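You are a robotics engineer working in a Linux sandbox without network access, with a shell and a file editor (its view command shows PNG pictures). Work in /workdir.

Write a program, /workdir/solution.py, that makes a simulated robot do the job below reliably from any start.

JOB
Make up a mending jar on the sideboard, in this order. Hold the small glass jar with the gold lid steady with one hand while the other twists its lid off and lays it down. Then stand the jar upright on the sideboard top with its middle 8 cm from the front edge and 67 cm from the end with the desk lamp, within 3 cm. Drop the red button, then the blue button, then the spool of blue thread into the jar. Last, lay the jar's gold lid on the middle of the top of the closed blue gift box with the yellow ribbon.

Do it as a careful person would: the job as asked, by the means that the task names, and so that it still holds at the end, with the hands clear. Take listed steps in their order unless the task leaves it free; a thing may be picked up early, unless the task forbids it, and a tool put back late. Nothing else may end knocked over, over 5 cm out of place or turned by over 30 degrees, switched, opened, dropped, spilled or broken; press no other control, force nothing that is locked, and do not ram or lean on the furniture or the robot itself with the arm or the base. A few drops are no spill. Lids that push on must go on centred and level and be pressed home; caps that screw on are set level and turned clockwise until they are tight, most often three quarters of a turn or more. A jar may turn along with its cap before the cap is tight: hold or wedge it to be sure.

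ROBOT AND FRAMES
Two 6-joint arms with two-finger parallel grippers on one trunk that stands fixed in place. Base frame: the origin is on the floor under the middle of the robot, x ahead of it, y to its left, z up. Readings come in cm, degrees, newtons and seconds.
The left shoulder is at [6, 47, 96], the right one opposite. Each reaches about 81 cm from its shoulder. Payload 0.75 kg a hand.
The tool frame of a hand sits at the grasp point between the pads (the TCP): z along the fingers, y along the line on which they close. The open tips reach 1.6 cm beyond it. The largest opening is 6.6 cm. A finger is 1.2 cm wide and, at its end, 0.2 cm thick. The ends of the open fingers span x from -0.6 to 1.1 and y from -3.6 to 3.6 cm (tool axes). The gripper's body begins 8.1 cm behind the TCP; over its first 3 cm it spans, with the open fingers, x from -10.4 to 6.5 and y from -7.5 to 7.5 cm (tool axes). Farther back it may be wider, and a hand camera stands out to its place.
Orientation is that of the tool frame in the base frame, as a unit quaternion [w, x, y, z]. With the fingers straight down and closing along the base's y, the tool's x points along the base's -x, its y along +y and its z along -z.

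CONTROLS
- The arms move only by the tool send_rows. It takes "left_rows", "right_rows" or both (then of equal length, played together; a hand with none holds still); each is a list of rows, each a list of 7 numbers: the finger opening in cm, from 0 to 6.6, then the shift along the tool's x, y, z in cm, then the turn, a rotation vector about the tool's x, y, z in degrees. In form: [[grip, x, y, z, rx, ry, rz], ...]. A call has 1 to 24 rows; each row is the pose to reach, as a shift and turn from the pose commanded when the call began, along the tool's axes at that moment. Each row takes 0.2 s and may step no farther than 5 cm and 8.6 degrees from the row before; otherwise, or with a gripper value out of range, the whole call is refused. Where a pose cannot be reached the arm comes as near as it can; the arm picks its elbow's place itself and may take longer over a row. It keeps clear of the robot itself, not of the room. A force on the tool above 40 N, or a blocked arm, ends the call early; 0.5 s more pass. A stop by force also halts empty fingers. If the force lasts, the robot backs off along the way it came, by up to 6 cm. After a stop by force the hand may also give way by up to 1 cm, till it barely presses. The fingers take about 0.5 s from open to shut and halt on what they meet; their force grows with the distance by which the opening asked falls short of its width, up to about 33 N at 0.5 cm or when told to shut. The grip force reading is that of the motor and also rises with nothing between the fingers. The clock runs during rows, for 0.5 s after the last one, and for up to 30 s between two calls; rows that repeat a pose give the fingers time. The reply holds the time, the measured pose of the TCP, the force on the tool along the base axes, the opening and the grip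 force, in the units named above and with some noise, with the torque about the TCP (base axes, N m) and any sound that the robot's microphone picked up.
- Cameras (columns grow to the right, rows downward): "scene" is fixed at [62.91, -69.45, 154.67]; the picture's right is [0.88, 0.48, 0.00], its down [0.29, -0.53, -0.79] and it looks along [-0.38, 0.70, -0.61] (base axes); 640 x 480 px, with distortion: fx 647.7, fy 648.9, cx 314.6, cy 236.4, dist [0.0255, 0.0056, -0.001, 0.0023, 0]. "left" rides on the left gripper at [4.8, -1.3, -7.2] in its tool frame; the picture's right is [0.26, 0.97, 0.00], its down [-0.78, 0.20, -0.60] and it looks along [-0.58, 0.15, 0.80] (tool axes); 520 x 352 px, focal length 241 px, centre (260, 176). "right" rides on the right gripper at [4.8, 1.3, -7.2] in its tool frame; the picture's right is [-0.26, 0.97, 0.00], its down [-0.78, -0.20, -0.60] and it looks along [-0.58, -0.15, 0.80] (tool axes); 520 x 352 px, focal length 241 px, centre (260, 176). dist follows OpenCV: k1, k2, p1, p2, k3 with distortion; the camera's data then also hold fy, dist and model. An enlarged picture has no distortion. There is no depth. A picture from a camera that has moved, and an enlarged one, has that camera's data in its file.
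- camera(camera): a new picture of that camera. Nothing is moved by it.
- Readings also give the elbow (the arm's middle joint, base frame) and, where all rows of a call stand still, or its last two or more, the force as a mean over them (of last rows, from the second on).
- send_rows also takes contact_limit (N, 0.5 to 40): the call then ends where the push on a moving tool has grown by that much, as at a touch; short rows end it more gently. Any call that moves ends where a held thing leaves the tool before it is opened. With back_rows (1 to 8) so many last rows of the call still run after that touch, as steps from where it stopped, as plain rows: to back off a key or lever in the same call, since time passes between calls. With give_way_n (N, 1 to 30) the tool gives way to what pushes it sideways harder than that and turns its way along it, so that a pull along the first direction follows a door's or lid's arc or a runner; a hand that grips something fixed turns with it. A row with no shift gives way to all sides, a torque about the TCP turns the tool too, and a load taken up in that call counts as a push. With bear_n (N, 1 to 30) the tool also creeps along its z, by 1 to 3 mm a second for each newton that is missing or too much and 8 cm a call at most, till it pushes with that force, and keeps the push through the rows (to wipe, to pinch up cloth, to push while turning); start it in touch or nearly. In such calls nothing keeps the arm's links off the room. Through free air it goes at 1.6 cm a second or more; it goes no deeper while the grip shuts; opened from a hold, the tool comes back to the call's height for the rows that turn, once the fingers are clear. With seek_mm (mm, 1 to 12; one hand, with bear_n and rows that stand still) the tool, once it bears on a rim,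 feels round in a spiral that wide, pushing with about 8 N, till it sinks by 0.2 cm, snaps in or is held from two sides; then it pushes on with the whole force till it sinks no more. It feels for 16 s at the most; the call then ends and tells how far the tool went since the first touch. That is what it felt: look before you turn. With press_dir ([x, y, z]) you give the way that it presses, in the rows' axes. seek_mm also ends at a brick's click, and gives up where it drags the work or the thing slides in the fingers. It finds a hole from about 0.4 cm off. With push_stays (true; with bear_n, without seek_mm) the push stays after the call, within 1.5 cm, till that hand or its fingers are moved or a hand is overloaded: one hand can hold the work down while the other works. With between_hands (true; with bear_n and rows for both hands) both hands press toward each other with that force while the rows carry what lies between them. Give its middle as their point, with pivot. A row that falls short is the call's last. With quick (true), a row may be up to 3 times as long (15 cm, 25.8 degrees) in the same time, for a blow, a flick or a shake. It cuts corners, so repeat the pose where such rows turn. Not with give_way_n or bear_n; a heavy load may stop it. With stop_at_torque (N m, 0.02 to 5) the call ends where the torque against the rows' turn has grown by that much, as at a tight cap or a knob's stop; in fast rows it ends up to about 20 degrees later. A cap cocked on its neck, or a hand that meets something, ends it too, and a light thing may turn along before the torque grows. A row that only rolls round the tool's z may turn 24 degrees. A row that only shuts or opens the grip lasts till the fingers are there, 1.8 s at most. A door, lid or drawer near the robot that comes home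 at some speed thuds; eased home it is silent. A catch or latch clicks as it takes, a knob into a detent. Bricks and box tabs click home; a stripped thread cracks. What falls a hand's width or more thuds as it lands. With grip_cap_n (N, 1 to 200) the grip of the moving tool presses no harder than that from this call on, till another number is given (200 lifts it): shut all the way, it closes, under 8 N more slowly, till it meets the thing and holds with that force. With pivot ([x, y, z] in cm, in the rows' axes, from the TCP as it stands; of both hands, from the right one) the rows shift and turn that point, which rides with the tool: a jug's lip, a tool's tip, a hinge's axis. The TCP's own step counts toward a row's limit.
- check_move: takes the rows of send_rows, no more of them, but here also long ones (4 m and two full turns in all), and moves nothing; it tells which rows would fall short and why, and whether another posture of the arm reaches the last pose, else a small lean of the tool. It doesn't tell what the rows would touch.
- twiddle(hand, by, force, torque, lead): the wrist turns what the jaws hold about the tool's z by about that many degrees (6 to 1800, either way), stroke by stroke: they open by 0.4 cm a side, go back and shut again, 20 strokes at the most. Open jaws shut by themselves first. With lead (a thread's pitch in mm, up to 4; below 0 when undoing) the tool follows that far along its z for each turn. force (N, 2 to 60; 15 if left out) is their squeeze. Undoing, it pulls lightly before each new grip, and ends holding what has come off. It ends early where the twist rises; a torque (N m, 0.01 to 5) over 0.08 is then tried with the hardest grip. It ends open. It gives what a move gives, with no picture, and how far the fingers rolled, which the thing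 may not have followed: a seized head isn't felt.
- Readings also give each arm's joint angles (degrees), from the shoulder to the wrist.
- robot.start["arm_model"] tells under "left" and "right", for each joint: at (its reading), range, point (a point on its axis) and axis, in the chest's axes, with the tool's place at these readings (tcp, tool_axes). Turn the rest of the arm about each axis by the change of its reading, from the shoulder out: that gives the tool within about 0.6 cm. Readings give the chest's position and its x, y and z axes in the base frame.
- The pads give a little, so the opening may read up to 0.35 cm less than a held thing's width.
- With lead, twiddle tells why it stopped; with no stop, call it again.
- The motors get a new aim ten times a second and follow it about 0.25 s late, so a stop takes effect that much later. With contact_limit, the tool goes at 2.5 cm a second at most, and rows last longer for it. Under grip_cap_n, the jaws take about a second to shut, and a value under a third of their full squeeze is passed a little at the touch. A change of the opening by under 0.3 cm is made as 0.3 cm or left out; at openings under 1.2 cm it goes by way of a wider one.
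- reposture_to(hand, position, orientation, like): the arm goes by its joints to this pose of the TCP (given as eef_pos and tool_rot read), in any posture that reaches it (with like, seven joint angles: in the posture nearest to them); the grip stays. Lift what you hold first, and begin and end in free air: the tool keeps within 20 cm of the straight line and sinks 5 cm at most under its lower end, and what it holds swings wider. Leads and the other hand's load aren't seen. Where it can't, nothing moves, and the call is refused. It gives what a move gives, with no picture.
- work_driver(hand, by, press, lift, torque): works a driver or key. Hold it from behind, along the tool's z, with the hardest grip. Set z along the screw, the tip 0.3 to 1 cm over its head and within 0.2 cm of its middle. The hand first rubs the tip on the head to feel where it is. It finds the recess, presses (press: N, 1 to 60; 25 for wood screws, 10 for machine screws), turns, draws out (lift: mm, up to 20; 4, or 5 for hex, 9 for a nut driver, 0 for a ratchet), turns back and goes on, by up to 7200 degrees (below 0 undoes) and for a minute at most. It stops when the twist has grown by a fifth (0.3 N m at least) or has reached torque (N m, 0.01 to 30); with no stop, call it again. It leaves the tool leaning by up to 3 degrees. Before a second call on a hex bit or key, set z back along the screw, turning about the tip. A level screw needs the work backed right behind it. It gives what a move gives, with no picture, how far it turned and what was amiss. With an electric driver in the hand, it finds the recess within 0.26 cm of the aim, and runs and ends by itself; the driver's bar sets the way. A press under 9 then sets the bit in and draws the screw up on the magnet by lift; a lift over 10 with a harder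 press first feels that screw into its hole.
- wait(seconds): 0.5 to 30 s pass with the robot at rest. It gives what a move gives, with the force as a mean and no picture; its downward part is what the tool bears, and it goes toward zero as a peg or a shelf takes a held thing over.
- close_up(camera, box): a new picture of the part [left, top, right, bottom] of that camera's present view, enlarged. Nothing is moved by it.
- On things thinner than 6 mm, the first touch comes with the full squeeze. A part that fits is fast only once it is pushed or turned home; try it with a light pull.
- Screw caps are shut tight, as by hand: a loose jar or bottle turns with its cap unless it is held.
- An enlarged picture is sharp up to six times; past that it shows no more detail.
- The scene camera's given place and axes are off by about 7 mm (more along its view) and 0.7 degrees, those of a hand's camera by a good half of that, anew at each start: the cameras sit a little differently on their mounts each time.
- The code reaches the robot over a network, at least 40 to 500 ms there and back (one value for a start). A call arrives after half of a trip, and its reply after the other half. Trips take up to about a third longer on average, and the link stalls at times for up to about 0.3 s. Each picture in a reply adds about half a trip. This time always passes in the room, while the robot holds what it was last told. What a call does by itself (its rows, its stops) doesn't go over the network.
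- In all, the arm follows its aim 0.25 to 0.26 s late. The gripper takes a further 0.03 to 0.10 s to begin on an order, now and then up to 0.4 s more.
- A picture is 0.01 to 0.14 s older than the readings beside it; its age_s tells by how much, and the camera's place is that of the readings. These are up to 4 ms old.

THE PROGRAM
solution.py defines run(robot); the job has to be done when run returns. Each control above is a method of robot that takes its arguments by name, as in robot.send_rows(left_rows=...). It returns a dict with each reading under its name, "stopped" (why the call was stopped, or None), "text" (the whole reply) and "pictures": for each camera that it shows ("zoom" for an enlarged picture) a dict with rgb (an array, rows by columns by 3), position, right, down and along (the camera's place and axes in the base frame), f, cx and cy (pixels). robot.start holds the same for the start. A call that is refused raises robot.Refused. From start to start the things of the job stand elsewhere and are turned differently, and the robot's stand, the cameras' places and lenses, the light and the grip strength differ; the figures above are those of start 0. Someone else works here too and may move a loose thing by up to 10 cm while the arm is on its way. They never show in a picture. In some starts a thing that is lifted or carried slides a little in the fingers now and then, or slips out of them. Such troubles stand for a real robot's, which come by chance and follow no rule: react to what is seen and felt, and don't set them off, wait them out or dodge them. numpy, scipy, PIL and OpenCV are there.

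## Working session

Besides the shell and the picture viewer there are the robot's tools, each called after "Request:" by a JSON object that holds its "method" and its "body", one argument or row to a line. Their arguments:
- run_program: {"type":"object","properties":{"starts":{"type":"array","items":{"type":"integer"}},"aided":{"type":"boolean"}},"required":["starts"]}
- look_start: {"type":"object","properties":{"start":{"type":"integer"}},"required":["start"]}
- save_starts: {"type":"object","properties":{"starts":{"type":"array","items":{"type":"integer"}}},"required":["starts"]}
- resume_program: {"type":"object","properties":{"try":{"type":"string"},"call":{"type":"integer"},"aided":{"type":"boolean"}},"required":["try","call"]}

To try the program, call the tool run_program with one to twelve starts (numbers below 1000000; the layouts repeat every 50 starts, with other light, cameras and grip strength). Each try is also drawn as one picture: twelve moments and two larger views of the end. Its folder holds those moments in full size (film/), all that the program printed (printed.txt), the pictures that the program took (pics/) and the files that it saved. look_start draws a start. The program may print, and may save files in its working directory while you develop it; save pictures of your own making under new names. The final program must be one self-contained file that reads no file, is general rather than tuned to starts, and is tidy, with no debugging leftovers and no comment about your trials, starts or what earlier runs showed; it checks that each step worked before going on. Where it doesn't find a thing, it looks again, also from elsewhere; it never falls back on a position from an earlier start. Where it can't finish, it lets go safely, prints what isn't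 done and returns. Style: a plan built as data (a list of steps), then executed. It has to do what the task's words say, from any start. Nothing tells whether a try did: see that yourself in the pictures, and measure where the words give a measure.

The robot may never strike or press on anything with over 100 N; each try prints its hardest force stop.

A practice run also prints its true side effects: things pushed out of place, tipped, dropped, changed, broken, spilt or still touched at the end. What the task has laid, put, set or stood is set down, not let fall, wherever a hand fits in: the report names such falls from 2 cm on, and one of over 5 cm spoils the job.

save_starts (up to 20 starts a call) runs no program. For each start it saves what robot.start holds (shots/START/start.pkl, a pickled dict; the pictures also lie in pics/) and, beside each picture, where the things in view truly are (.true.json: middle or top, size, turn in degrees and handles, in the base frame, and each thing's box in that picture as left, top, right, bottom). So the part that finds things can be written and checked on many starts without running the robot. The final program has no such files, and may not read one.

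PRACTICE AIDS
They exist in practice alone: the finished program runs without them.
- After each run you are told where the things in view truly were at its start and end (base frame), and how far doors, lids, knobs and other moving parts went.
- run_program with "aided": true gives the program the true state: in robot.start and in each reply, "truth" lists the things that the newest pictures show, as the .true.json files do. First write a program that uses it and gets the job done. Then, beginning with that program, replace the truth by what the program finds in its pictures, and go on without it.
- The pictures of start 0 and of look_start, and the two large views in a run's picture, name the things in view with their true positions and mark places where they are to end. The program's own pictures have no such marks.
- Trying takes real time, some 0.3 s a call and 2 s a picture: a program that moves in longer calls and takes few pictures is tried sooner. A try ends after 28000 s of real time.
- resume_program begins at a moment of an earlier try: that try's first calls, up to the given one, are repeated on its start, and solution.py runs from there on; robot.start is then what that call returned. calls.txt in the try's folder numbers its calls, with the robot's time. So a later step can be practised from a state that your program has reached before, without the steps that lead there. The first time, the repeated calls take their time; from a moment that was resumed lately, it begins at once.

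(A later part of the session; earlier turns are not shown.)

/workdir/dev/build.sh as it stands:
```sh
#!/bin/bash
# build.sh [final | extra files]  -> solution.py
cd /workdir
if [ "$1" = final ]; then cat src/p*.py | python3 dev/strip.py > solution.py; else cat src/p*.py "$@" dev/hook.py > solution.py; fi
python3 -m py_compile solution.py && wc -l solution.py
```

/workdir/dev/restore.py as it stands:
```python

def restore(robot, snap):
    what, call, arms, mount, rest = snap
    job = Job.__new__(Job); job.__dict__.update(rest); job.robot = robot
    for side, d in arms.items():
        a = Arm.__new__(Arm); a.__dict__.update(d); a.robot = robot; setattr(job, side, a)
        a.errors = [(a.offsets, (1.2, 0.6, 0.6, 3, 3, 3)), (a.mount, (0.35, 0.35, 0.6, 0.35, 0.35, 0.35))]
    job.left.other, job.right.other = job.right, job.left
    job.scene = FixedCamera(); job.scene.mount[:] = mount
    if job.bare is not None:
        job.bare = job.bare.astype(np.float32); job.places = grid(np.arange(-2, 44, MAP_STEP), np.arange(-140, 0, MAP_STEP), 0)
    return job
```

```bash
cd /workdir && cat src/p8*.py; cat dev/hook.py
```

```text
# ---------------------------------------------------------------- the job

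JAR_FROM_FRONT, JAR_FROM_END, JAR_TOLERANCE = 8.0, 67.0, 3.0
STROKE, THREAD_RISE = 290, 0.5  # one twist of the wrist, and how far the lid rises in it


class Job(Hands):
    """The steps of the job. Each may be begun again after a trouble."""

    @property
    def jar_spot(self):
        return carry(self.things["corner"], (JAR_FROM_FRONT, -JAR_FROM_END, 0))

    def twisting_pose(self, jar):
        """The right hand's pose on the lid of a closed jar, at the start of a stroke."""
        tilt = turn(np.degrees(np.cross(UP, jar[:3, 2])))
        axes = tilt @ pointing(self.right.heading_to(jar[:3, 3]), 0, STROKE / 2)
        return pose_of(carry(jar, UP * (CLOSED_JAR_H - LID_H + 0.25 + TIP_Z)), axes)

    def stations(self):
        """Places low over the top at which the right hand can twist the lid, with their costs."""
        corner, options = self.things["corner"], []
        for depth in (6, 9, 12):
            for height in (11, 13, 15):
                for along in np.arange(0, 40, 2.0):
                    jar = corner @ pose_of((depth, -JAR_FROM_END - along, height))
                    if self.right.stretch(backed(self.twisting_pose(jar), 5)) < 56.5:
                        options.append((jar, 0.03 * along + 0.05 * height - 0.06 * depth))
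                        break
        return options

    def survey(self):
        """Calibrate both arms and find the sideboard's corner and all that stands on the top."""
        views, middle = self.look_round()
        self.find_things(views, middle)
        self.map_top(views)
        for name in list(self.astray):
            self.hunt(name)

    def stands_at(self, name, place, tolerance):
        """Whether a thing stands upright on its own at a place."""
        pose = self.where(name)
        return not self.holder(name) and upright(pose) and norm(pose[:3, 3] - place) < tolerance

    def fetch(self, name, goals, arms=None):
        """Get a thing into a hand that can take it to a goal, by way of a handier spot if need be."""
        if self.holder(name) in (arms or self.arms):
            return self.holder(name)
        arms = arms or self.free_arms
        for _ in range(6):
            stance = self.plan_grasp(name, goals, arms)
            room, cost = (stance.room, stance.cost) if stance else (-np.inf, np.inf)
            if not (name in BUTTONS and room < TIGHT and self.slide_clear(name, goals, room)
                    or name in self.things and cost > AWKWARD and self.relay(name, goals, arms, cost)):
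                break
        else:
            stance = self.plan_grasp(name, goals, arms)
        if stance is None:
            raise Trouble(f"no hand can get at the {name}")
        return self.pick(stance, name)

    def handy_spots(self, name, goals, arms, spots):
        """Those of the spots from which one of these hands easily takes a thing to a goal."""
        for spot in islice(spots, 15):
            onward = self.plan_grasp(name, goals, arms, spot)
            if onward and onward.room > 2 * TIGHT and onward.cost < AWKWARD:
                yield spot

    def slide_clear(self, name, goals, room):
        """Drag a button out of a place that leaves the open fingers only that much room."""
        stance, start = self.plan_touch(name), self.where(name)[:3, 3]
        D('touch plan', stance and (stance.arm.side, stance.pose[:3, 2], stance.room, stance.cost), room)
        if stance and stance.room > room + TIGHT:
            spots = sorted((spot for spot, _ in self.free_spots(name, self.jar_spot, 2)),
                           key=lambda spot: norm(spot[:3, 3] - start))[:60]
            spots = (spot for spot in spots if self.can_drag(stance, name, spot[:3, 3] - start))
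            for spot in self.handy_spots(name, goals, self.free_arms, spots):
                shift = spot[:3, 3] - start
                behind = self.plan_touch(name, -0.6 * shift / norm(shift))  # the tips may slip
                self.drag(behind if behind and self.can_drag(behind, name, shift) else stance, name, shift)
                return True
        return False

    def relay(self, name, goals, arms, direct_cost):
        """Move a thing to a spot from which one of these hands can take it to a goal."""
        start = self.where(name)[:3, 3]
        spots = [spot for spot, _ in self.free_spots(name, self.jar_spot, 3)
                 if any(arm.covers(spot[:3, 3]) for arm in arms)
                 and any(arm.covers(spot[:3, 3]) and arm.covers(start) for arm in self.free_arms)]
        spots.sort(key=lambda spot: max(norm(spot[:3, 3] - arm.shoulder) for arm in self.arms))
        for spot in self.handy_spots(name, goals, arms, spots):
            stance = self.plan_grasp(name, [(spot, 0)], self.free_arms)
            if stance and stance.cost < direct_cost - 0.3:
                self.set_down(self.pick(stance, name), [(spot, 0)])
                return True
        return False

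    def hold_jar(self):
        """Take the closed jar from the side and hold it where the other hand gets at its lid."""
        name, stations, left = "closed jar", self.stations(), self.left
        if not left.holds:
            stance = self.plan_grasp(name, stations, [left], grip=STEADYING_GRIP)
            if stance is None:
                self.hover(self.fetch(name, stations, [self.right]), stations, OPEN, 0)
                stance = self.plan_grasp(name, stations, [left], grip=STEADYING_GRIP)
            if stance is None:
                raise Trouble("the left hand cannot get at the jar")
            self.pick(stance, name)
        self.hover(left, stations, OPEN, 0)
        self.check_grasp(self.look(left))

    def twist_lid_off(self):
        left, right = self.left, self.right
        if left.holds != "closed jar":
            self.hold_jar()
        right.grip = OPEN
        seen = self.where("closed jar")
        self.travel(right, backed(self.twisting_pose(seen), 5))
        for distance in (5, NEAR_LOOK):
            right.settle(backed(self.twisting_pose(seen), distance), within=0.4)
            seen = self.observe(self.look(right), "closed jar")
        right.settle(self.twisting_pose(seen), 0.7)
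        lid_at = inverse(right.pose) @ seen @ pose_of(UP * (CLOSED_JAR_H - LID_H))
        width = right.set_grip(0)
        off = abs(width - 2 * LID_R) < 0.5 and right.roll(-STROKE, THREAD_RISE) and self.lid_comes_away()
        if not off:
            self.let_go(right, OPEN, -right.pose[:3, 2])
            raise Trouble("the lid is still on")
        left.holds = "jar"
        right.holds, right.held_at, right.held_width = "lid", lid_at, width
        right.settle(backed(right.pose, 2), within=0.5)
        self.check_grasp(self.look(right))

    def lid_comes_away(self):
        """Pull lightly at the lid and feel whether the jar stays behind."""
        start, jar = self.right.pose, self.left.pose
        self.right.move(backed(start, 1.8), 0.3)
        D('apart', (self.right.pose - start)[2, 3], (self.left.pose - jar)[2, 3])
        if (self.right.pose - start)[2, 3] - (self.left.pose - jar)[2, 3] > 0.8:
            return True
        self.right.move(start, 0.5)
        return False

    def spare_spots(self, name, arms):
        """Goals on the top within reach of one of these hands, clear of where the jar is to stand."""
        return [(spot, cost) for spot, cost in self.free_spots(name, self.jar_spot, 1.5)
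                if any(arm.covers(spot[:3, 3]) for arm in arms)][:60]

    def put_aside(self, name):
        arm = self.holder(name) or self.fetch(name, self.spare_spots(name, self.free_arms)[:6])
        self.set_down(arm, self.spare_spots(name, [arm]))

    def lay_lid_down(self):
        left, right = self.left, self.right
        if right.holds:
            stance = self.plan_release(right, self.spare_spots("lid", [right]), OPEN)
            if left.holds and (stance is None or stance.room < 2 * TIGHT):
                right.move(right.drawn_in(shifted(right.pose, 3 * UP), 57.5))
                asides = [(pose_of(self.jar_spot + (0, 2, height)), 0.05 * height) for height in range(11, 24, 2)]
                self.hover(left, asides, OPEN, 0)
            self.put_aside("lid")
        self.where("lid")

    def stand_jar(self):
        spot = self.jar_spot
        if self.stands_at("jar", spot, JAR_TOLERANCE - 0.8):
            return
        for name in set(LOOSE) & set(self.things) - {"jar"}:
            if norm((self.things[name][:3, 3] - spot)[:2]) < JAR_R + CYLINDERS[name][0] + 0.3:
                self.put_aside(name)
        others = [solid for name in LOOSE[:-1] if name in self.things for solid in solids_of(name, self.things[name])]
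        places = [spot, *(spot + ring(1.0, 0, 6))]
        rooms = [min([3.0] + [solid.distance(place) - JAR_R for solid in others]) for place in places]
        goals = [(pose_of(place), 0.4 * norm(place - spot) - 0.5 * room) for place, room in zip(places, rooms) if room > 0.2]
        self.set_down(self.fetch("jar", goals, [self.right] if self.left.holds else None), goals)
        if not self.stands_at("jar", spot, JAR_TOLERANCE - 0.8):
            raise Trouble("the jar is not on its spot")

    def shows_in_jar(self, view, name):
        """Whether a picture shows a thing's colour where it would lie in the jar."""
        heights = (4.0, 4.8, 5.6) if name == "spool" else (0.7, 1.2, 1.8)
        points = np.concatenate([ring(radius, z, 8) for radius in (0.5, 1.2) for z in heights])
        pixels = view.project(carry(self.observe(view, "jar"), points))
        share = sample(view.colours[SHAPES[name].colour], pixels).mean()
        D('in jar', name, round(share, 2))
        return share > (0.35 if name == "spool" else 0.15)

    def lies_in_jar(self, name, *views):
        """Whether a thing shows in the jar, in these pictures or in others taken from above."""
        views = chain(views, islice(self.glances(self.where("jar")[:3, 3]), 3))
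        return any(self.shows_in_jar(view, name) for view in views)

    def drop_in_jar(self, name):
        if name not in self.astray or not self.lies_in_jar(name):
            arm = self.release_over_jar(name)
            if not self.lies_in_jar(name, self.look(arm)):
                raise Trouble(f"the {name} does not show in the jar")
        self.stand_jar()
        del self.astray[name]

    def release_over_jar(self, name):
        """Hold a thing in the jar's mouth, as low as the fingers go, and let it go."""
        grip, before = GRIPS[name], self.where("jar")
        goals = [(shifted(before, UP * (JAR_H + 1.6 - grip.low)), 0)]
        arm = self.fetch(name, goals)
        stance, _ = self.hover(arm, goals, grip.openings[-1], grip.low)
        view = self.look(arm)
        self.check_grasp(view)
        jar = self.observe(view, "jar")
        if gap(jar, before)[0] > 1.5:
            raise Trouble("the jar has been moved")
        target = levelled(arm, shifted(jar, UP * JAR_H))
        tips = carry(target, finger_slices(arm.width)[:, 0])[..., 2].min()
        arm.settle(shifted(target, 0.8 * UP), 0.7)
        arm.settle(shifted(target, UP * (jar[2, 3] + JAR_H + 0.4 - tips)), 0.7)
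        self.lose(name, jar[:3, 3])
        self.let_go(arm, grip.openings[-1] + 0.4, stance.way_out)
        return arm

    def lay_lid_on_box(self):
        self.notice_moves()
        goal = shifted(self.where("gift box"), BOW_H * UP)
        if not self.stands_at("lid", goal[:3, 3], 1.2):
            self.set_down(self.fetch("lid", [(goal, 0)]), [(goal, 0)])
        if not self.stands_at("lid", goal[:3, 3], 1.2):
            raise Trouble("the lid is not on the middle of the box")

    def withdraw(self):
        for arm in self.arms:
            self.park(arm)
        D(self.look(self.scene) and '')

    def give_up(self):
        """Set down what the hands still hold and draw them clear."""
        for arm in (self.right, self.left) * 2:
            with suppress(Trouble, self.robot.Refused):
                if arm.holds:
                    bow = shifted(self.where("gift box"), BOW_H * UP)
                    self.set_down(arm, self.spare_spots(arm.holds, [arm]) + [(bow, 3)])
            with suppress(Trouble, self.robot.Refused):
                if not arm.holds:
                    self.park(arm)


PLAN = [
    ("survey the sideboard", Job.survey, ()),
    ("hold the jar steady", Job.hold_jar, ()),
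    ("twist its lid off", Job.twist_lid_off, ()),
    ("lay the lid down", Job.lay_lid_down, ()),
    ("stand the jar on its spot", Job.stand_jar, ()),
    ("drop the red button into the jar", Job.drop_in_jar, ("red button",)),
    ("drop the blue button into the jar", Job.drop_in_jar, ("blue button",)),
    ("drop the spool into the jar", Job.drop_in_jar, ("spool",)),
    ("lay the lid on the gift box", Job.lay_lid_on_box, ()),
    ("draw the hands clear", Job.withdraw, ()),
]
ATTEMPTS = 5


def execute(job, plan):
    for done, (what, step, arguments) in enumerate(plan):
        for _ in range(ATTEMPTS):
            try:
                D('==', what, SNAP(job, what))
                step(job, *arguments)
                break
            except (Trouble, job.robot.Refused) as trouble:
                print(f"{what}: {trouble}")
                D('TROUBLE', trouble, len(job.robot.log))
                if isinstance(trouble, Slip):
                    job.lose(trouble.name, trouble.place)
        else:
            job.give_up()
            print("Not done:", "; ".join(what for what, _, _ in plan[done:]))
            return


def run(robot):
    execute(Job(robot), PLAN)


# ---- DEV ONLY
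import pickle as _pickle, time as _time, traceback as _tb
np.set_printoptions(precision=2, suppress=True, linewidth=200)
class _Rec:
    def __init__(s, robot):
        s._r = robot; s.start = robot.start; s.Refused = robot.Refused; s.log = []; s.truth = {}
        s._note(robot.start)
    def _note(s, r):
        for t in r.get('truth') or []:
            s.truth.setdefault(t['name'], []).append(t)
    def __getattr__(s, name):
        f = getattr(s._r, name)
        def g(**kw):
            r = f(**kw); s.log.append((name, kw, r)); s._note(r)
            if r.get('stopped'): D('STOP', len(s.log), name, r['stopped'])
            return r
        return g
_LINES = []
def D(*a):
    _LINES.append(' '.join(str(x) for x in a))
_run = run
def run(robot):
    rec = _Rec(robot); t = _time.process_time()
    globals()['REC'] = rec
    try:
        _run(rec)
    except Exception:
        D(_tb.format_exc()); print(_tb.format_exc()[-200:])
    finally:
        D('cpu', round(_time.process_time() - t), 'calls', len(rec.log))
        open('dbg.txt', 'w').write('\n'.join(_LINES) + '\n')
        _pickle.dump((robot.start, rec.log), open('rec.pkl', 'wb')); _pickle.dump(_SNAPS, open('snaps.pkl', 'wb'))
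def TRUTH(name):
    key = {'red button': 'coat button', 'blue button': 'coat button', 'spool': 'thread spool', 'lid': 'small honey jar lid', 'jar': 'small honey jar', 'closed jar': 'small honey jar', 'gift box': 'gift box'}[name]
    for _, _, r in REC.log[::-1]:
        if r.get('pictures'):
            return [(t['centre'][:2], t['foot_top_z'][0], t['tilt']) for t in r.get('truth') or [] if t['name'] == key]

_SNAPS = []
def SNAP(job, what):
    import copy
    arms = {a.side: {k: v for k, v in a.__dict__.items() if k not in ('robot', 'other', 'errors')} for a in (job.left, job.right)}
    rest = {k: v for k, v in job.__dict__.items() if k not in ('robot', 'left', 'right', 'scene', 'places')}
    if rest['bare'] is not None: rest['bare'] = rest['bare'].astype(np.float16)
    _SNAPS.append(copy.deepcopy((what, len(REC.log) + globals().get('CALL0', 0), arms, job.scene.mount, rest)))
    return _SNAPS[-1][1]
```

```bash
cd /workdir && dev/build.sh && cat dev/r.py dev/d.sh dev/resume.sh && ls runs | tail -15
```

```text
1862 solution.py
# summary of runs: r.py NNN
import sys,glob,pickle,re,numpy as np
for d in sorted(glob.glob(f'/workdir/runs/{sys.argv[1]}_start*'),key=lambda d:int(d.split('start')[1])):
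    L=open(d+'/dbg.txt').read().split('\n');step=''
    out=[]
    for l in L:
        if l.startswith('=='): step=l[3:18]
        if l.startswith(('TROUBLE','STOP','Traceback','MOVED','dragged')): out.append(f'[{step}] '+l[:130])
    rooms=[(m[1][:4],m[2],float(m[3]),m[4]) for l in L if (m:=re.match(r"pick (.*) \('(.).*\d, np.float\d+\((.*?)\), np.float\d+\((.*)\), array",l))]
    weak=[f'{m[1]}:{m[2]}' for l in L if (m:=re.match(r"(?:spot|grasp) (.*?) \[.*\] (?:[\d.]+ )?(0\.[0-3]\d*) \[",l))]
    print(d.split('/')[-1],L[-2],' '.join(f'{a}:{b}{c}' for a,b,c,e in rooms),'| weak',*weak);[print('   ',o) for o in out[:6]]
#!/bin/bash
# d.sh run [from-pattern]
grep -v '   settle' /workdir/runs/$1/dbg.txt | sed -n "/${2:-== hold}/,\$p" | sed -E 's/np.float(64|32)//g; s/array//g; s/ +/ /g' | cut -c1-${3:-190}
#!/bin/bash
# resume.sh run call -> solution.py that goes on from the snapshot taken at that call
cd /workdir
python3 - "$1" "$2" <<'P'
import sys,pickle,zlib,base64
snap=[s for s in pickle.load(open(f'runs/{sys.argv[1]}/snaps.pkl','rb')) if s[1]==int(sys.argv[2])][0]
blob=base64.b64encode(zlib.compress(pickle.dumps(snap))).decode()
open('dev/_res.py','w').write(open('dev/restore.py').read()+f"""
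CALL0 = {snap[1]}
def run(robot):
    import pickle,zlib,base64
    snap = pickle.loads(zlib.decompress(base64.b64decode('{blob}')))
    execute(restore(robot, snap), PLAN[[p[0] for p in PLAN].index(snap[0]):])
""")
P
dev/build.sh dev/_res.py $3
020_start14
020_start22
020_start27
020_start3
020_start8
021_start14
021_start54
021_start56
021_start60
021_start61
021_start62
021_start65
021_start66
022_start14
023_start14
```

Request:
{"method": "run_program", "body": {
  "starts": [67,69,70,71,74,75,76,78,79],
  "aided": true
}}

```text
start 67: the program ran to its end; ended at 418 s after 258 calls; force stops 0; side effects: none; picture: runs/024_start67/film.png
truly, at the start (base frame, cm): small honey jar middle [50.0, 13.0, 95.5], turned -90.0 degrees; sideboard top top [54.8, -4.0, 80.0], turned -90.0 degrees; coat button middle [45.6, -11.3, 80.2], turned -71.0 degrees; jar small top [50.0, 13.0, 92.7], turned -90.0 degrees; coat button middle [35.5, -1.4, 80.2], turned 54.0 degrees; thread spool middle [37.5, -13.6, 82.1], turned -26.0 degrees; small honey jar lid middle [50.0, 13.0, 98.2], turned -90.0 degrees; gift box lid middle [50.0, 13.0, 89.7], turned -90.0 degrees; gift box middle [50.0, 13.0, 84.8], turned -90.0 degrees; coin middle [41.0, -16.0, 80.1], turned -90.0 degrees; coin middle [39.0, -20.0, 80.1], turned -90.0 degrees; coin middle [41.0, -24.0, 80.1], turned -90.0 degrees; coin middle [39.0, -28.0, 80.1], turned -90.0 degrees; cash box key middle [53.9, -13.1, 83.6], turned to 0.0 degrees (shut 0.0, open 90.0)
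truly, at the end (base frame, cm): small honey jar middle [43.0, -1.1, 83.2], turned -61.0 degrees; sideboard top top [54.8, -4.0, 80.0], turned -90.0 degrees; coat button middle [43.0, -0.9, 80.6], turned -63.0 degrees; jar small top [43.0, -1.1, 80.4], turned -61.0 degrees; coat button middle [43.2, -1.2, 81.1], turned 44.0 degrees; thread spool middle [42.9, -0.6, 83.5], turned -9.0 degrees; small honey jar lid middle [50.3, 11.7, 92.6], turned 68.0 degrees; gift box lid middle [50.0, 13.0, 89.7], turned -90.0 degrees; twenty pence till key middle [46.0, -40.8, 93.4], slid to -0.0 (shut 0.0, open 0.4); fifty pence till key middle [46.0, -46.4, 93.4], slid to -0.0 (shut 0.0, open 0.4); one pound fifty till key middle [46.0, -52.0, 93.4], slid to -0.0 (shut 0.0, open 0.4); coin middle [39.0, -28.0, 80.1], turned -90.0 degrees; coin middle [39.0, -20.0, 80.1], turned -90.0 degrees; coin middle [41.0, -24.0, 80.1], turned -90.0 degrees
truly, parts that move: cash box key turns from 0 (shut) to 90 (open) degrees: 0 at the start, 0 to 0 on the way, 0 at the end; one pound fifty till key slides from 0 (shut) to 4 (open) mm: -0 at the start, -0 to -0 on the way, -0 at the end; clear till key slides from 0 (shut) to 4 (open) mm: -0 at the start, -0 to -0 on the way, -0 at the end; desk lamp switch slides from 0 (shut) to 2 (open) mm: -0 at the start, -0 to -0 on the way, -0 at the end; cash box lid turns from 0 (shut) to 105 (open) degrees: -0 at the start, -0 to -0 on the way, -0 at the end; twenty pence till key slides from 0 (shut) to 4 (open) mm: -0 at the start, -0 to -0 on the way, -0 at the end; fifty pence till key slides from 0 (shut) to 4 (open) mm: -0 at the start, -0 to -0 on the way, -0 at the end; top sideboard drawer slides from 0 (shut) to 308 (open) mm: 0 at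 the start, 0 to 0 on the way, 0 at the end

start 69: the program ran to its end; ended at 439 s after 303 calls; force stops 2, the hardest at 40 N; side effects: none; picture: runs/024_start69/film.png
truly, at the start (base frame, cm): small honey jar middle [50.0, 13.0, 95.5], turned -90.0 degrees; coat button middle [46.9, -12.3, 80.2], turned 89.0 degrees; jar small top [50.0, 13.0, 92.7], turned -90.0 degrees; coat button middle [49.5, -0.1, 80.2], turned 13.0 degrees; thread spool middle [35.4, 0.7, 82.1], turned 30.0 degrees; small honey jar lid middle [50.0, 13.0, 98.2], turned -90.0 degrees; gift box lid middle [50.0, 13.0, 89.7], turned -90.0 degrees; fifty pence till key middle [46.0, -46.4, 93.4], slid to -0.0 (shut 0.0, open 0.4); one pound fifty till key middle [46.0, -52.0, 93.4], slid to -0.0 (shut 0.0, open 0.4); twenty pence till key middle [46.0, -40.8, 93.4], slid to -0.0 (shut 0.0, open 0.4); clear till key middle [46.0, -57.6, 93.4], slid to -0.0 (shut 0.0, open 0.4); cash till key middle [46.0, -63.2, 93.4], slid to -0.0 (shut 0.0, open 0.4); shop till middle [53.0, -52.0, 90.2], turned -90.0 degrees; till drawer middle [47.6, -52.0, 83.2], slid to 0.0 (shut 0.0, open 15.0); coin middle [39.0, -28.0, 80.1], turned -90.0 degrees; gift box middle [50.0, 13.0, 84.8], turned -90.0 degrees
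truly, at the end (base frame, cm): small honey jar middle [41.6, -1.6, 83.2], turned -73.0 degrees; sideboard top top [54.8, -4.0, 80.0], turned -90.0 degrees; coat button middle [41.1, -1.0, 80.6], turned 98.0 degrees; jar small top [41.6, -1.6, 80.4], turned -73.0 degrees; coat button middle [41.3, -1.6, 81.1], turned 15.0 degrees; thread spool middle [42.0, -1.7, 83.5], turned 11.0 degrees; small honey jar lid middle [49.9, 12.9, 92.9], turned 67.0 degrees; gift box lid middle [50.0, 13.0, 89.7], turned -90.0 degrees; twenty pence till key middle [46.0, -40.8, 93.4], slid to -0.0 (shut 0.0, open 0.4); fifty pence till key middle [46.0, -46.4, 93.4], slid to -0.0 (shut 0.0, open 0.4); one pound fifty till key middle [46.0, -52.0, 93.4], slid to -0.0 (shut 0.0, open 0.4); coin middle [39.0, -28.0, 80.1], turned -90.0 degrees; coin middle [39.0, -20.0, 80.1], turned -90.0 degrees; coin middle [41.0, -24.0, 80.1], turned -90.0 degrees
truly, parts that move: fifty pence till key slides from 0 (shut) to 4 (open) mm: -0 at the start, -0 to -0 on the way, -0 at the end; one pound fifty till key slides from 0 (shut) to 4 (open) mm: -0 at the start, -0 to -0 on the way, -0 at the end; twenty pence till key slides from 0 (shut) to 4 (open) mm: -0 at the start, -0 to -0 on the way, -0 at the end; clear till key slides from 0 (shut) to 4 (open) mm: -0 at the start, -0 to -0 on the way, -0 at the end; cash till key slides from 0 (shut) to 4 (open) mm: -0 at the start, -0 to -0 on the way, -0 at the end; till drawer slides from 0 (shut) to 150 (open) mm: 0 at the start, 0 to 0 on the way, 0 at the end; desk lamp switch slides from 0 (shut) to 2 (open) mm: -0 at the start, -0 to -0 on the way, -0 at the end; cash box key turns from 0 (shut) to 90 (open) degrees: 0 at the start, 0 to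 0 on the way, 0 at the end
lay the lid down: the left hand was stopped on its way
lay the lid down: the left hand was stopped on its way

start 70: the program ran to its end; ended at 390 s after 235 calls; force stops 0; side effects: none; picture: runs/024_start70/film.png
truly, at the start (base frame, cm): small honey jar middle [45.0, 8.0, 95.5], turned -90.0 degrees; sideboard top top [49.8, -9.0, 80.0], turned -90.0 degrees; coat button middle [43.4, -16.1, 80.2], turned -93.0 degrees; jar small top [45.0, 8.0, 92.7], turned -90.0 degrees; coat button middle [45.6, -23.4, 80.2], turned -42.0 degrees; thread spool middle [35.4, -12.7, 82.1], turned 108.0 degrees; small honey jar lid middle [45.0, 8.0, 98.2], turned -90.0 degrees; gift box lid middle [45.0, 8.0, 89.7], turned -90.0 degrees; gift box middle [45.0, 8.0, 84.8], turned -90.0 degrees; coin middle [36.0, -21.0, 80.1], turned -90.0 degrees; coin middle [34.0, -25.0, 80.1], turned -90.0 degrees; cash box key middle [48.9, -18.1, 83.6], turned to 0.0 degrees (shut 0.0, open 90.0); coin middle [36.0, -29.0, 80.1], turned -90.0 degrees; coin middle [34.0, -33.0, 80.1], turned -90.0 degrees; cash box lid middle [57.8, -18.0, 87.6], turned to -0.0 degrees (shut 0.0, open 105.0)
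truly, at the end (base frame, cm): small honey jar middle [36.7, -6.1, 83.2], turned -108.0 degrees; sideboard top top [49.8, -9.0, 80.0], turned -90.0 degrees; coat button middle [36.8, -6.1, 80.6], turned -72.0 degrees; jar small top [36.7, -6.1, 80.4], turned -108.0 degrees; coat button middle [37.0, -5.1, 81.1], turned -12.0 degrees; thread spool middle [36.7, -6.1, 83.5], turned 110.0 degrees; small honey jar lid middle [45.0, 8.2, 92.9], turned 138.0 degrees; gift box lid middle [45.0, 8.1, 89.7], turned -90.0 degrees; twenty pence till key middle [41.0, -45.8, 93.4], slid to -0.0 (shut 0.0, open 0.4); fifty pence till key middle [41.0, -51.4, 93.4], slid to -0.0 (shut 0.0, open 0.4); coin middle [34.0, -33.0, 80.1], turned -90.0 degrees; coin middle [34.0, -25.0, 80.1], turned -90.0 degrees; coin middle [36.0, -29.0, 80.1], turned -90.0 degrees; one pound fifty till key middle [41.0, -57.0, 93.4], slid to -0.0 (shut 0.0, open 0.4); coin middle [36.0, -21.0, 80.1], turned -90.0 degrees; clear till key middle [41.0, -62.6, 93.4], slid to -0.0 (shut 0.0, open 0.4)
truly, parts that move: cash box key turns from 0 (shut) to 90 (open) degrees: 0 at the start, 0 to 0 on the way, 0 at the end; cash box lid turns from 0 (shut) to 105 (open) degrees: -0 at the start, -0 to -0 on the way, -0 at the end; desk lamp switch slides from 0 (shut) to 2 (open) mm: -0 at the start, -0 to -0 on the way, -0 at the end; twenty pence till key slides from 0 (shut) to 4 (open) mm: -0 at the start, -0 to -0 on the way, -0 at the end; fifty pence till key slides from 0 (shut) to 4 (open) mm: -0 at the start, -0 to -0 on the way, -0 at the end; one pound fifty till key slides from 0 (shut) to 4 (open) mm: -0 at the start, -0 to -0 on the way, -0 at the end; clear till key slides from 0 (shut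) to 4 (open) mm: -0 at the start, -0 to -0 on the way, -0 at the end; top sideboard drawer slides from 0 (shut) to 308 (open) mm: 0 at the start, 0 to 0 on the way, 0 at the end

start 71: the program ran to its end; ended at 403 s after 278 calls; force stops 0; side effects: none; picture: runs/024_start71/film.png
truly, at the start (base frame, cm): small honey jar middle [45.0, 13.0, 95.5], turned -90.0 degrees; sideboard top top [49.8, -4.0, 80.0], turned -90.0 degrees; coat button middle [30.1, 1.3, 80.2], turned -7.0 degrees; jar small top [45.0, 13.0, 92.7], turned -90.0 degrees; coat button middle [45.3, -13.6, 80.2], turned -94.0 degrees; thread spool middle [43.2, -7.5, 82.1], turned 174.0 degrees; small honey jar lid middle [45.0, 13.0, 98.2], turned -90.0 degrees; gift box lid middle [45.0, 13.0, 89.7], turned -90.0 degrees; fifty pence till key middle [41.0, -46.4, 93.4], slid to -0.0 (shut 0.0, open 0.4); one pound fifty till key middle [41.0, -52.0, 93.4], slid to -0.0 (shut 0.0, open 0.4); twenty pence till key middle [41.0, -40.8, 93.4], slid to -0.0 (shut 0.0, open 0.4); clear till key middle [41.0, -57.6, 93.4], slid to -0.0 (shut 0.0, open 0.4); cash till key middle [41.0, -63.2, 93.4], slid to -0.0 (shut 0.0, open 0.4); shop till middle [48.0, -52.0, 90.2], turned -90.0 degrees; till drawer middle [42.6, -52.0, 83.2], slid to 0.0 (shut 0.0, open 15.0); gift box middle [45.0, 13.0, 84.8], turned -90.0 degrees
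truly, at the end (base frame, cm): small honey jar middle [37.0, -1.1, 83.2], turned -109.0 degrees; sideboard top top [49.8, -4.0, 80.0], turned -90.0 degrees; coat button middle [37.1, -1.2, 80.6], turned -7.0 degrees; jar small top [37.0, -1.1, 80.4], turned -109.0 degrees; coat button middle [37.4, -0.8, 81.1], turned -78.0 degrees; thread spool middle [37.3, -0.8, 83.5], turned -179.0 degrees; small honey jar lid middle [45.3, 12.3, 92.9], turned 74.0 degrees; gift box lid middle [45.1, 12.8, 89.7], turned -90.0 degrees; twenty pence till key middle [41.0, -40.8, 93.4], slid to -0.0 (shut 0.0, open 0.4); fifty pence till key middle [41.0, -46.4, 93.4], slid to -0.0 (shut 0.0, open 0.4); one pound fifty till key middle [41.0, -52.0, 93.4], slid to -0.0 (shut 0.0, open 0.4); coin middle [34.0, -28.0, 80.1], turned -90.0 degrees; coin middle [36.0, -24.0, 80.1], turned -90.0 degrees; coin middle [34.0, -20.0, 80.1], turned -90.0 degrees; coin middle [36.0, -16.0, 80.1], turned -90.0 degrees
truly, parts that move: fifty pence till key slides from 0 (shut) to 4 (open) mm: -0 at the start, -0 to -0 on the way, -0 at the end; one pound fifty till key slides from 0 (shut) to 4 (open) mm: -0 at the start, -0 to -0 on the way, -0 at the end; twenty pence till key slides from 0 (shut) to 4 (open) mm: -0 at the start, -0 to -0 on the way, -0 at the end; clear till key slides from 0 (shut) to 4 (open) mm: -0 at the start, -0 to -0 on the way, -0 at the end; cash till key slides from 0 (shut) to 4 (open) mm: -0 at the start, -0 to -0 on the way, -0 at the end; till drawer slides from 0 (shut) to 150 (open) mm: 0 at the start, 0 to 0 on the way, 0 at the end; desk lamp switch slides from 0 (shut) to 2 (open) mm: -0 at the start, -0 to -0 on the way, -0 at the end; cash box key turns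 from 0 (shut) to 90 (open) degrees: 0 at the start, 0 to 0 on the way, 0 at the end

start 74: the program ran to its end; ended at 428 s after 281 calls; force stops 0; side effects: none; picture: runs/024_start74/film.png
truly, at the start (base frame, cm): small honey jar middle [50.0, 13.0, 95.5], turned -90.0 degrees; coat button middle [50.8, -5.3, 80.2], turned -118.0 degrees; jar small top [50.0, 13.0, 92.7], turned -90.0 degrees; coat button middle [38.0, 5.5, 80.2], turned -124.0 degrees; thread spool middle [35.7, -5.4, 82.1], turned -100.0 degrees; small honey jar lid middle [50.0, 13.0, 98.2], turned -90.0 degrees; gift box lid middle [50.0, 13.0, 89.7], turned -90.0 degrees; fifty pence till key middle [46.0, -46.4, 93.4], slid to -0.0 (shut 0.0, open 0.4); one pound fifty till key middle [46.0, -52.0, 93.4], slid to -0.0 (shut 0.0, open 0.4); twenty pence till key middle [46.0, -40.8, 93.4], slid to -0.0 (shut 0.0, open 0.4); clear till key middle [46.0, -57.6, 93.4], slid to -0.0 (shut 0.0, open 0.4); cash till key middle [46.0, -63.2, 93.4], slid to -0.0 (shut 0.0, open 0.4); shop till middle [53.0, -52.0, 90.2], turned -90.0 degrees; till drawer middle [47.6, -52.0, 83.2], slid to 0.0 (shut 0.0, open 15.0); coin middle [39.0, -28.0, 80.1], turned -90.0 degrees; gift box middle [50.0, 13.0, 84.8], turned -90.0 degrees
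truly, at the end (base frame, cm): small honey jar middle [41.9, -1.2, 83.2], turned -120.0 degrees; sideboard top top [54.8, -4.0, 80.0], turned -90.0 degrees; coat button middle [42.1, -1.0, 80.6], turned -109.0 degrees; jar small top [41.9, -1.2, 80.4], turned -120.0 degrees; coat button middle [42.0, -0.9, 81.1], turned -145.0 degrees; thread spool middle [41.8, -1.2, 83.5], turned -101.0 degrees; small honey jar lid middle [50.0, 12.8, 92.9], turned 11.0 degrees; gift box lid middle [50.0, 13.0, 89.7], turned -90.0 degrees; twenty pence till key middle [46.0, -40.8, 93.4], slid to -0.0 (shut 0.0, open 0.4); fifty pence till key middle [46.0, -46.4, 93.4], slid to -0.0 (shut 0.0, open 0.4); one pound fifty till key middle [46.0, -52.0, 93.4], slid to -0.0 (shut 0.0, open 0.4); coin middle [39.0, -28.0, 80.1], turned -90.0 degrees; coin middle [39.0, -20.0, 80.1], turned -90.0 degrees; coin middle [41.0, -24.0, 80.1], turned -90.0 degrees; clear till key middle [46.0, -57.6, 93.4], slid to -0.0 (shut 0.0, open 0.4)
truly, parts that move: fifty pence till key slides from 0 (shut) to 4 (open) mm: -0 at the start, -0 to -0 on the way, -0 at the end; one pound fifty till key slides from 0 (shut) to 4 (open) mm: -0 at the start, -0 to -0 on the way, -0 at the end; twenty pence till key slides from 0 (shut) to 4 (open) mm: -0 at the start, -0 to -0 on the way, -0 at the end; clear till key slides from 0 (shut) to 4 (open) mm: -0 at the start, -0 to -0 on the way, -0 at the end; cash till key slides from 0 (shut) to 4 (open) mm: -0 at the start, -0 to -0 on the way, -0 at the end; till drawer slides from 0 (shut) to 150 (open) mm: 0 at the start, 0 to 0 on the way, 0 at the end; desk lamp switch slides from 0 (shut) to 2 (open) mm: -0 at the start, -0 to -0 on the way, -0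 at the end; cash box key turns from 0 (shut) to 90 (open) degrees: 0 at the start, 0 to 0 on the way, 0 at the end

start 75: the program ran to its end; ended at 254 s after 131 calls; force stops 0; side effects: none; picture: runs/024_start75/film.png
truly, at the start (base frame, cm): small honey jar middle [50.0, 13.0, 95.5], turned -90.0 degrees; sideboard top top [54.8, -4.0, 80.0], turned -90.0 degrees; coat button middle [48.6, 1.8, 80.2], turned 87.0 degrees; jar small top [50.0, 13.0, 92.7], turned -90.0 degrees; coat button middle [49.7, -3.4, 80.2], turned 51.0 degrees; thread spool middle [40.9, -10.8, 82.1], turned 18.0 degrees; small honey jar lid middle [50.0, 13.0, 98.2], turned -90.0 degrees; gift box lid middle [50.0, 13.0, 89.7], turned -90.0 degrees; fifty pence till key middle [46.0, -46.4, 93.4], slid to -0.0 (shut 0.0, open 0.4); one pound fifty till key middle [46.0, -52.0, 93.4], slid to -0.0 (shut 0.0, open 0.4); twenty pence till key middle [46.0, -40.8, 93.4], slid to -0.0 (shut 0.0, open 0.4); clear till key middle [46.0, -57.6, 93.4], slid to -0.0 (shut 0.0, open 0.4); cash till key middle [46.0, -63.2, 93.4], slid to -0.0 (shut 0.0, open 0.4); shop till middle [53.0, -52.0, 90.2], turned -90.0 degrees; till drawer middle [47.6, -52.0, 83.2], slid to 0.0 (shut 0.0, open 15.0); coin middle [39.0, -28.0, 80.1], turned -90.0 degrees
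truly, at the end (base frame, cm): small honey jar middle [42.1, -1.5, 83.2], turned -61.0 degrees; sideboard top top [54.8, -4.0, 80.0], turned -90.0 degrees; coat button middle [48.6, 1.8, 80.2], turned 87.0 degrees; jar small top [42.1, -1.5, 80.4], turned -61.0 degrees; coat button middle [49.7, -3.4, 80.2], turned 51.0 degrees; thread spool middle [40.9, -10.8, 82.1], turned 18.0 degrees; small honey jar lid middle [44.9, -24.6, 80.8], turned 80.0 degrees; gift box lid middle [50.0, 13.0, 89.7], turned -90.0 degrees; twenty pence till key middle [46.0, -40.8, 93.4], slid to -0.0 (shut 0.0, open 0.4); fifty pence till key middle [46.0, -46.4, 93.4], slid to -0.0 (shut 0.0, open 0.4); one pound fifty till key middle [46.0, -52.0, 93.4], slid to -0.0 (shut 0.0, open 0.4); coin middle [39.0, -28.0, 80.1], turned -90.0 degrees; coin middle [39.0, -20.0, 80.1], turned -90.0 degrees; coin middle [41.0, -24.0, 80.1], turned -90.0 degrees; clear till key middle [46.0, -57.6, 93.4], slid to -0.0 (shut 0.0, open 0.4)
truly, parts that move: fifty pence till key slides from 0 (shut) to 4 (open) mm: -0 at the start, -0 to -0 on the way, -0 at the end; one pound fifty till key slides from 0 (shut) to 4 (open) mm: -0 at the start, -0 to -0 on the way, -0 at the end; twenty pence till key slides from 0 (shut) to 4 (open) mm: -0 at the start, -0 to -0 on the way, -0 at the end; clear till key slides from 0 (shut) to 4 (open) mm: -0 at the start, -0 to -0 on the way, -0 at the end; cash till key slides from 0 (shut) to 4 (open) mm: -0 at the start, -0 to -0 on the way, -0 at the end; till drawer slides from 0 (shut) to 150 (open) mm: 0 at the start, 0 to 0 on the way, 0 at the end; desk lamp switch slides from 0 (shut) to 2 (open) mm: -0 at the start, -0 to -0 on the way, -0 at the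 end; cash box key turns from 0 (shut) to 90 (open) degrees: 0 at the start, 0 to 0 on the way, 0 at the end
drop the red button into the jar: no hand can get at the red button
drop the red button into the jar: no hand can get at the red button
drop the red button into the jar: no hand can get at the red button
drop the red button into the jar: no hand can get at the red button
drop the red button into the jar: no hand can get at the red button
Not done: drop the red button into the jar; drop the blue button into the jar; drop the spool into the jar; lay the lid on the gift box; draw the hands clear

start 76: the simulator could not run this start; take another

start 78: the program ran to its end; ended at 435 s after 284 calls; force stops 0; side effects: none; picture: runs/024_start78/film.png
truly, at the start (base frame, cm): small honey jar middle [50.0, 18.0, 95.5], turned -90.0 degrees; sideboard top top [54.8, 1.0, 80.0], turned -90.0 degrees; coat button middle [38.5, -2.9, 80.2], turned -135.0 degrees; jar small top [50.0, 18.0, 92.7], turned -90.0 degrees; coat button middle [50.7, -8.3, 80.2], turned -98.0 degrees; thread spool middle [45.3, -1.8, 82.1], turned 158.0 degrees; small honey jar lid middle [50.0, 18.0, 98.2], turned -90.0 degrees; gift box lid middle [50.0, 18.0, 89.7], turned -90.0 degrees; one pound fifty till key middle [46.0, -47.0, 93.4], slid to -0.0 (shut 0.0, open 0.4); clear till key middle [46.0, -52.6, 93.4], slid to -0.0 (shut 0.0, open 0.4); fifty pence till key middle [46.0, -41.4, 93.4], slid to -0.0 (shut 0.0, open 0.4); cash till key middle [46.0, -58.2, 93.4], slid to -0.0 (shut 0.0, open 0.4); twenty pence till key middle [46.0, -35.8, 93.4], slid to -0.0 (shut 0.0, open 0.4); shop till middle [53.0, -47.0, 90.2], turned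 -90.0 degrees; till drawer middle [47.6, -47.0, 83.2], slid to 0.0 (shut 0.0, open 15.0); gift box middle [50.0, 18.0, 84.8], turned -90.0 degrees
truly, at the end (base frame, cm): small honey jar middle [41.4, 4.4, 83.2], turned -101.0 degrees; sideboard top top [54.8, 1.0, 80.0], turned -90.0 degrees; coat button middle [41.5, 4.6, 80.6], turned -134.0 degrees; jar small top [41.4, 4.4, 80.4], turned -101.0 degrees; coat button middle [41.7, 4.8, 81.1], turned -74.0 degrees; thread spool middle [41.5, 4.9, 83.5], turned -172.0 degrees; small honey jar lid middle [50.0, 17.8, 92.9], turned 68.0 degrees; gift box lid middle [50.1, 17.9, 89.7], turned -90.0 degrees; twenty pence till key middle [46.0, -35.8, 93.4], slid to -0.0 (shut 0.0, open 0.4); fifty pence till key middle [46.0, -41.4, 93.4], slid to -0.0 (shut 0.0, open 0.4); one pound fifty till key middle [46.0, -47.0, 93.4], slid to -0.0 (shut 0.0, open 0.4); clear till key middle [46.0, -52.6, 93.4], slid to -0.0 (shut 0.0, open 0.4); coin middle [39.0, -23.0, 80.1], turned -90.0 degrees; coin middle [41.0, -19.0, 80.1], turned -90.0 degrees; coin middle [39.0, -15.0, 80.1], turned -90.0 degrees
truly, parts that move: one pound fifty till key slides from 0 (shut) to 4 (open) mm: -0 at the start, -0 to -0 on the way, -0 at the end; clear till key slides from 0 (shut) to 4 (open) mm: -0 at the start, -0 to -0 on the way, -0 at the end; fifty pence till key slides from 0 (shut) to 4 (open) mm: -0 at the start, -0 to -0 on the way, -0 at the end; cash till key slides from 0 (shut) to 4 (open) mm: -0 at the start, -0 to -0 on the way, -0 at the end; twenty pence till key slides from 0 (shut) to 4 (open) mm: -0 at the start, -0 to -0 on the way, -0 at the end; till drawer slides from 0 (shut) to 150 (open) mm: 0 at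 the start, 0 to 0 on the way, 0 at the end; desk lamp switch slides from 0 (shut) to 2 (open) mm: -0 at the start, -0 to -0 on the way, -0 at the end; cash box key turns from 0 (shut) to 90 (open) degrees: 0 at the start, 0 to 0 on the way, 0 at the end

start 79: the program ran to its end; ended at 181 s after 97 calls; force stops 13, the hardest at 40 N; side effects: jar small is still touched; jar small/cap is still touched; picture: runs/024_start79/film.png
truly, at the start (base frame, cm): small honey jar middle [45.0, 8.0, 95.5], turned -90.0 degrees; sideboard top top [49.8, -9.0, 80.0], turned -90.0 degrees; coat button middle [35.5, 5.4, 80.2], turned -12.0 degrees; jar small top [45.0, 8.0, 92.7], turned -90.0 degrees; coat button middle [44.5, -23.8, 80.2], turned 39.0 degrees; thread spool middle [33.3, -11.5, 82.1], turned 3.0 degrees; small honey jar lid middle [45.0, 8.0, 98.2], turned -90.0 degrees; gift box lid middle [45.0, 8.0, 89.7], turned -90.0 degrees; twenty pence till key middle [41.0, -45.8, 93.4], slid to -0.0 (shut 0.0, open 0.4); fifty pence till key middle [41.0, -51.4, 93.4], slid to -0.0 (shut 0.0, open 0.4); one pound fifty till key middle [41.0, -57.0, 93.4], slid to -0.0 (shut 0.0, open 0.4); clear till key middle [41.0, -62.6, 93.4], slid to -0.0 (shut 0.0, open 0.4); cash till key middle [41.0, -68.2, 93.4], slid to -0.0 (shut 0.0, open 0.4); shop till middle [48.0, -57.0, 90.2], turned -90.0 degrees; till drawer middle [42.6, -57.0, 83.2], slid to 0.0 (shut 0.0, open 15.0); coin middle [34.0, -33.0, 80.1], turned -90.0 degrees
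truly, at the end (base frame, cm): small honey jar middle [29.2, -18.1, 109.9], turned -92.0 degrees; sideboard top top [49.8, -9.0, 80.0], turned -90.0 degrees; coat button middle [35.5, 5.4, 80.2], turned -12.0 degrees; jar small top [29.0, -18.7, 107.1], turned -92.0 degrees; coat button middle [44.5, -23.8, 80.2], turned 39.0 degrees; thread spool middle [33.3, -11.5, 82.1], turned 3.0 degrees; small honey jar lid middle [29.5, -17.6, 112.6], turned -92.0 degrees; gift box lid middle [45.0, 8.0, 89.7], turned -90.0 degrees; coin middle [36.0, -21.0, 80.1], turned -90.0 degrees; coin middle [34.0, -25.0, 80.1], turned -90.0 degrees; coin middle [36.0, -29.0, 80.1], turned -90.0 degrees; cash box key middle [48.9, -18.1, 83.6], turned to 0.0 degrees (shut 0.0, open 90.0); coin middle [34.0, -33.0, 80.1], turned -90.0 degrees; twenty pence till key middle [41.0, -45.8, 93.4], slid to -0.0 (shut 0.0, open 0.4); cash box lid middle [57.8, -18.0, 87.6], turned to -0.0 degrees (shut 0.0, open 105.0); fifty pence till key middle [41.0, -51.4, 93.4], slid to -0.0 (shut 0.0, open 0.4)
truly, parts that move: twenty pence till key slides from 0 (shut) to 4 (open) mm: -0 at the start, -0 to -0 on the way, -0 at the end; fifty pence till key slides from 0 (shut) to 4 (open) mm: -0 at the start, -0 to -0 on the way, -0 at the end; one pound fifty till key slides from 0 (shut) to 4 (open) mm: -0 at the start, -0 to -0 on the way, -0 at the end; clear till key slides from 0 (shut) to 4 (open) mm: -0 at the start, -0 to -0 on the way, -0 at the end; cash till key slides from 0 (shut) to 4 (open) mm: -0 at the start, -0 to -0 on the way, -0 at the end; till drawer slides from 0 (shut) to 150 (open) mm: 0 at the start, 0 to 0 on the way, 0 at the end; desk lamp switch slides from 0 (shut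) to 2 (open) mm: -0 at the start, -0 to -0 on the way, -0 at the end; cash box key turns from 0 (shut) to 90 (open) degrees: 0 at the start, 0 to 0 on the way, 0 at the end
twist its lid off: the lid is still on
twist its lid off: the right hand was stopped on its way
twist its lid off: the right hand finds no free way
twist its lid off: the right hand finds no free way
twist its lid off: the right hand finds no free way
Not done: twist its lid off; lay the lid down; stand the jar on its spot; drop the red button into the jar; drop the blue button into the jar; drop the spool into the jar; lay the lid on the gift box; draw the hands clear
```

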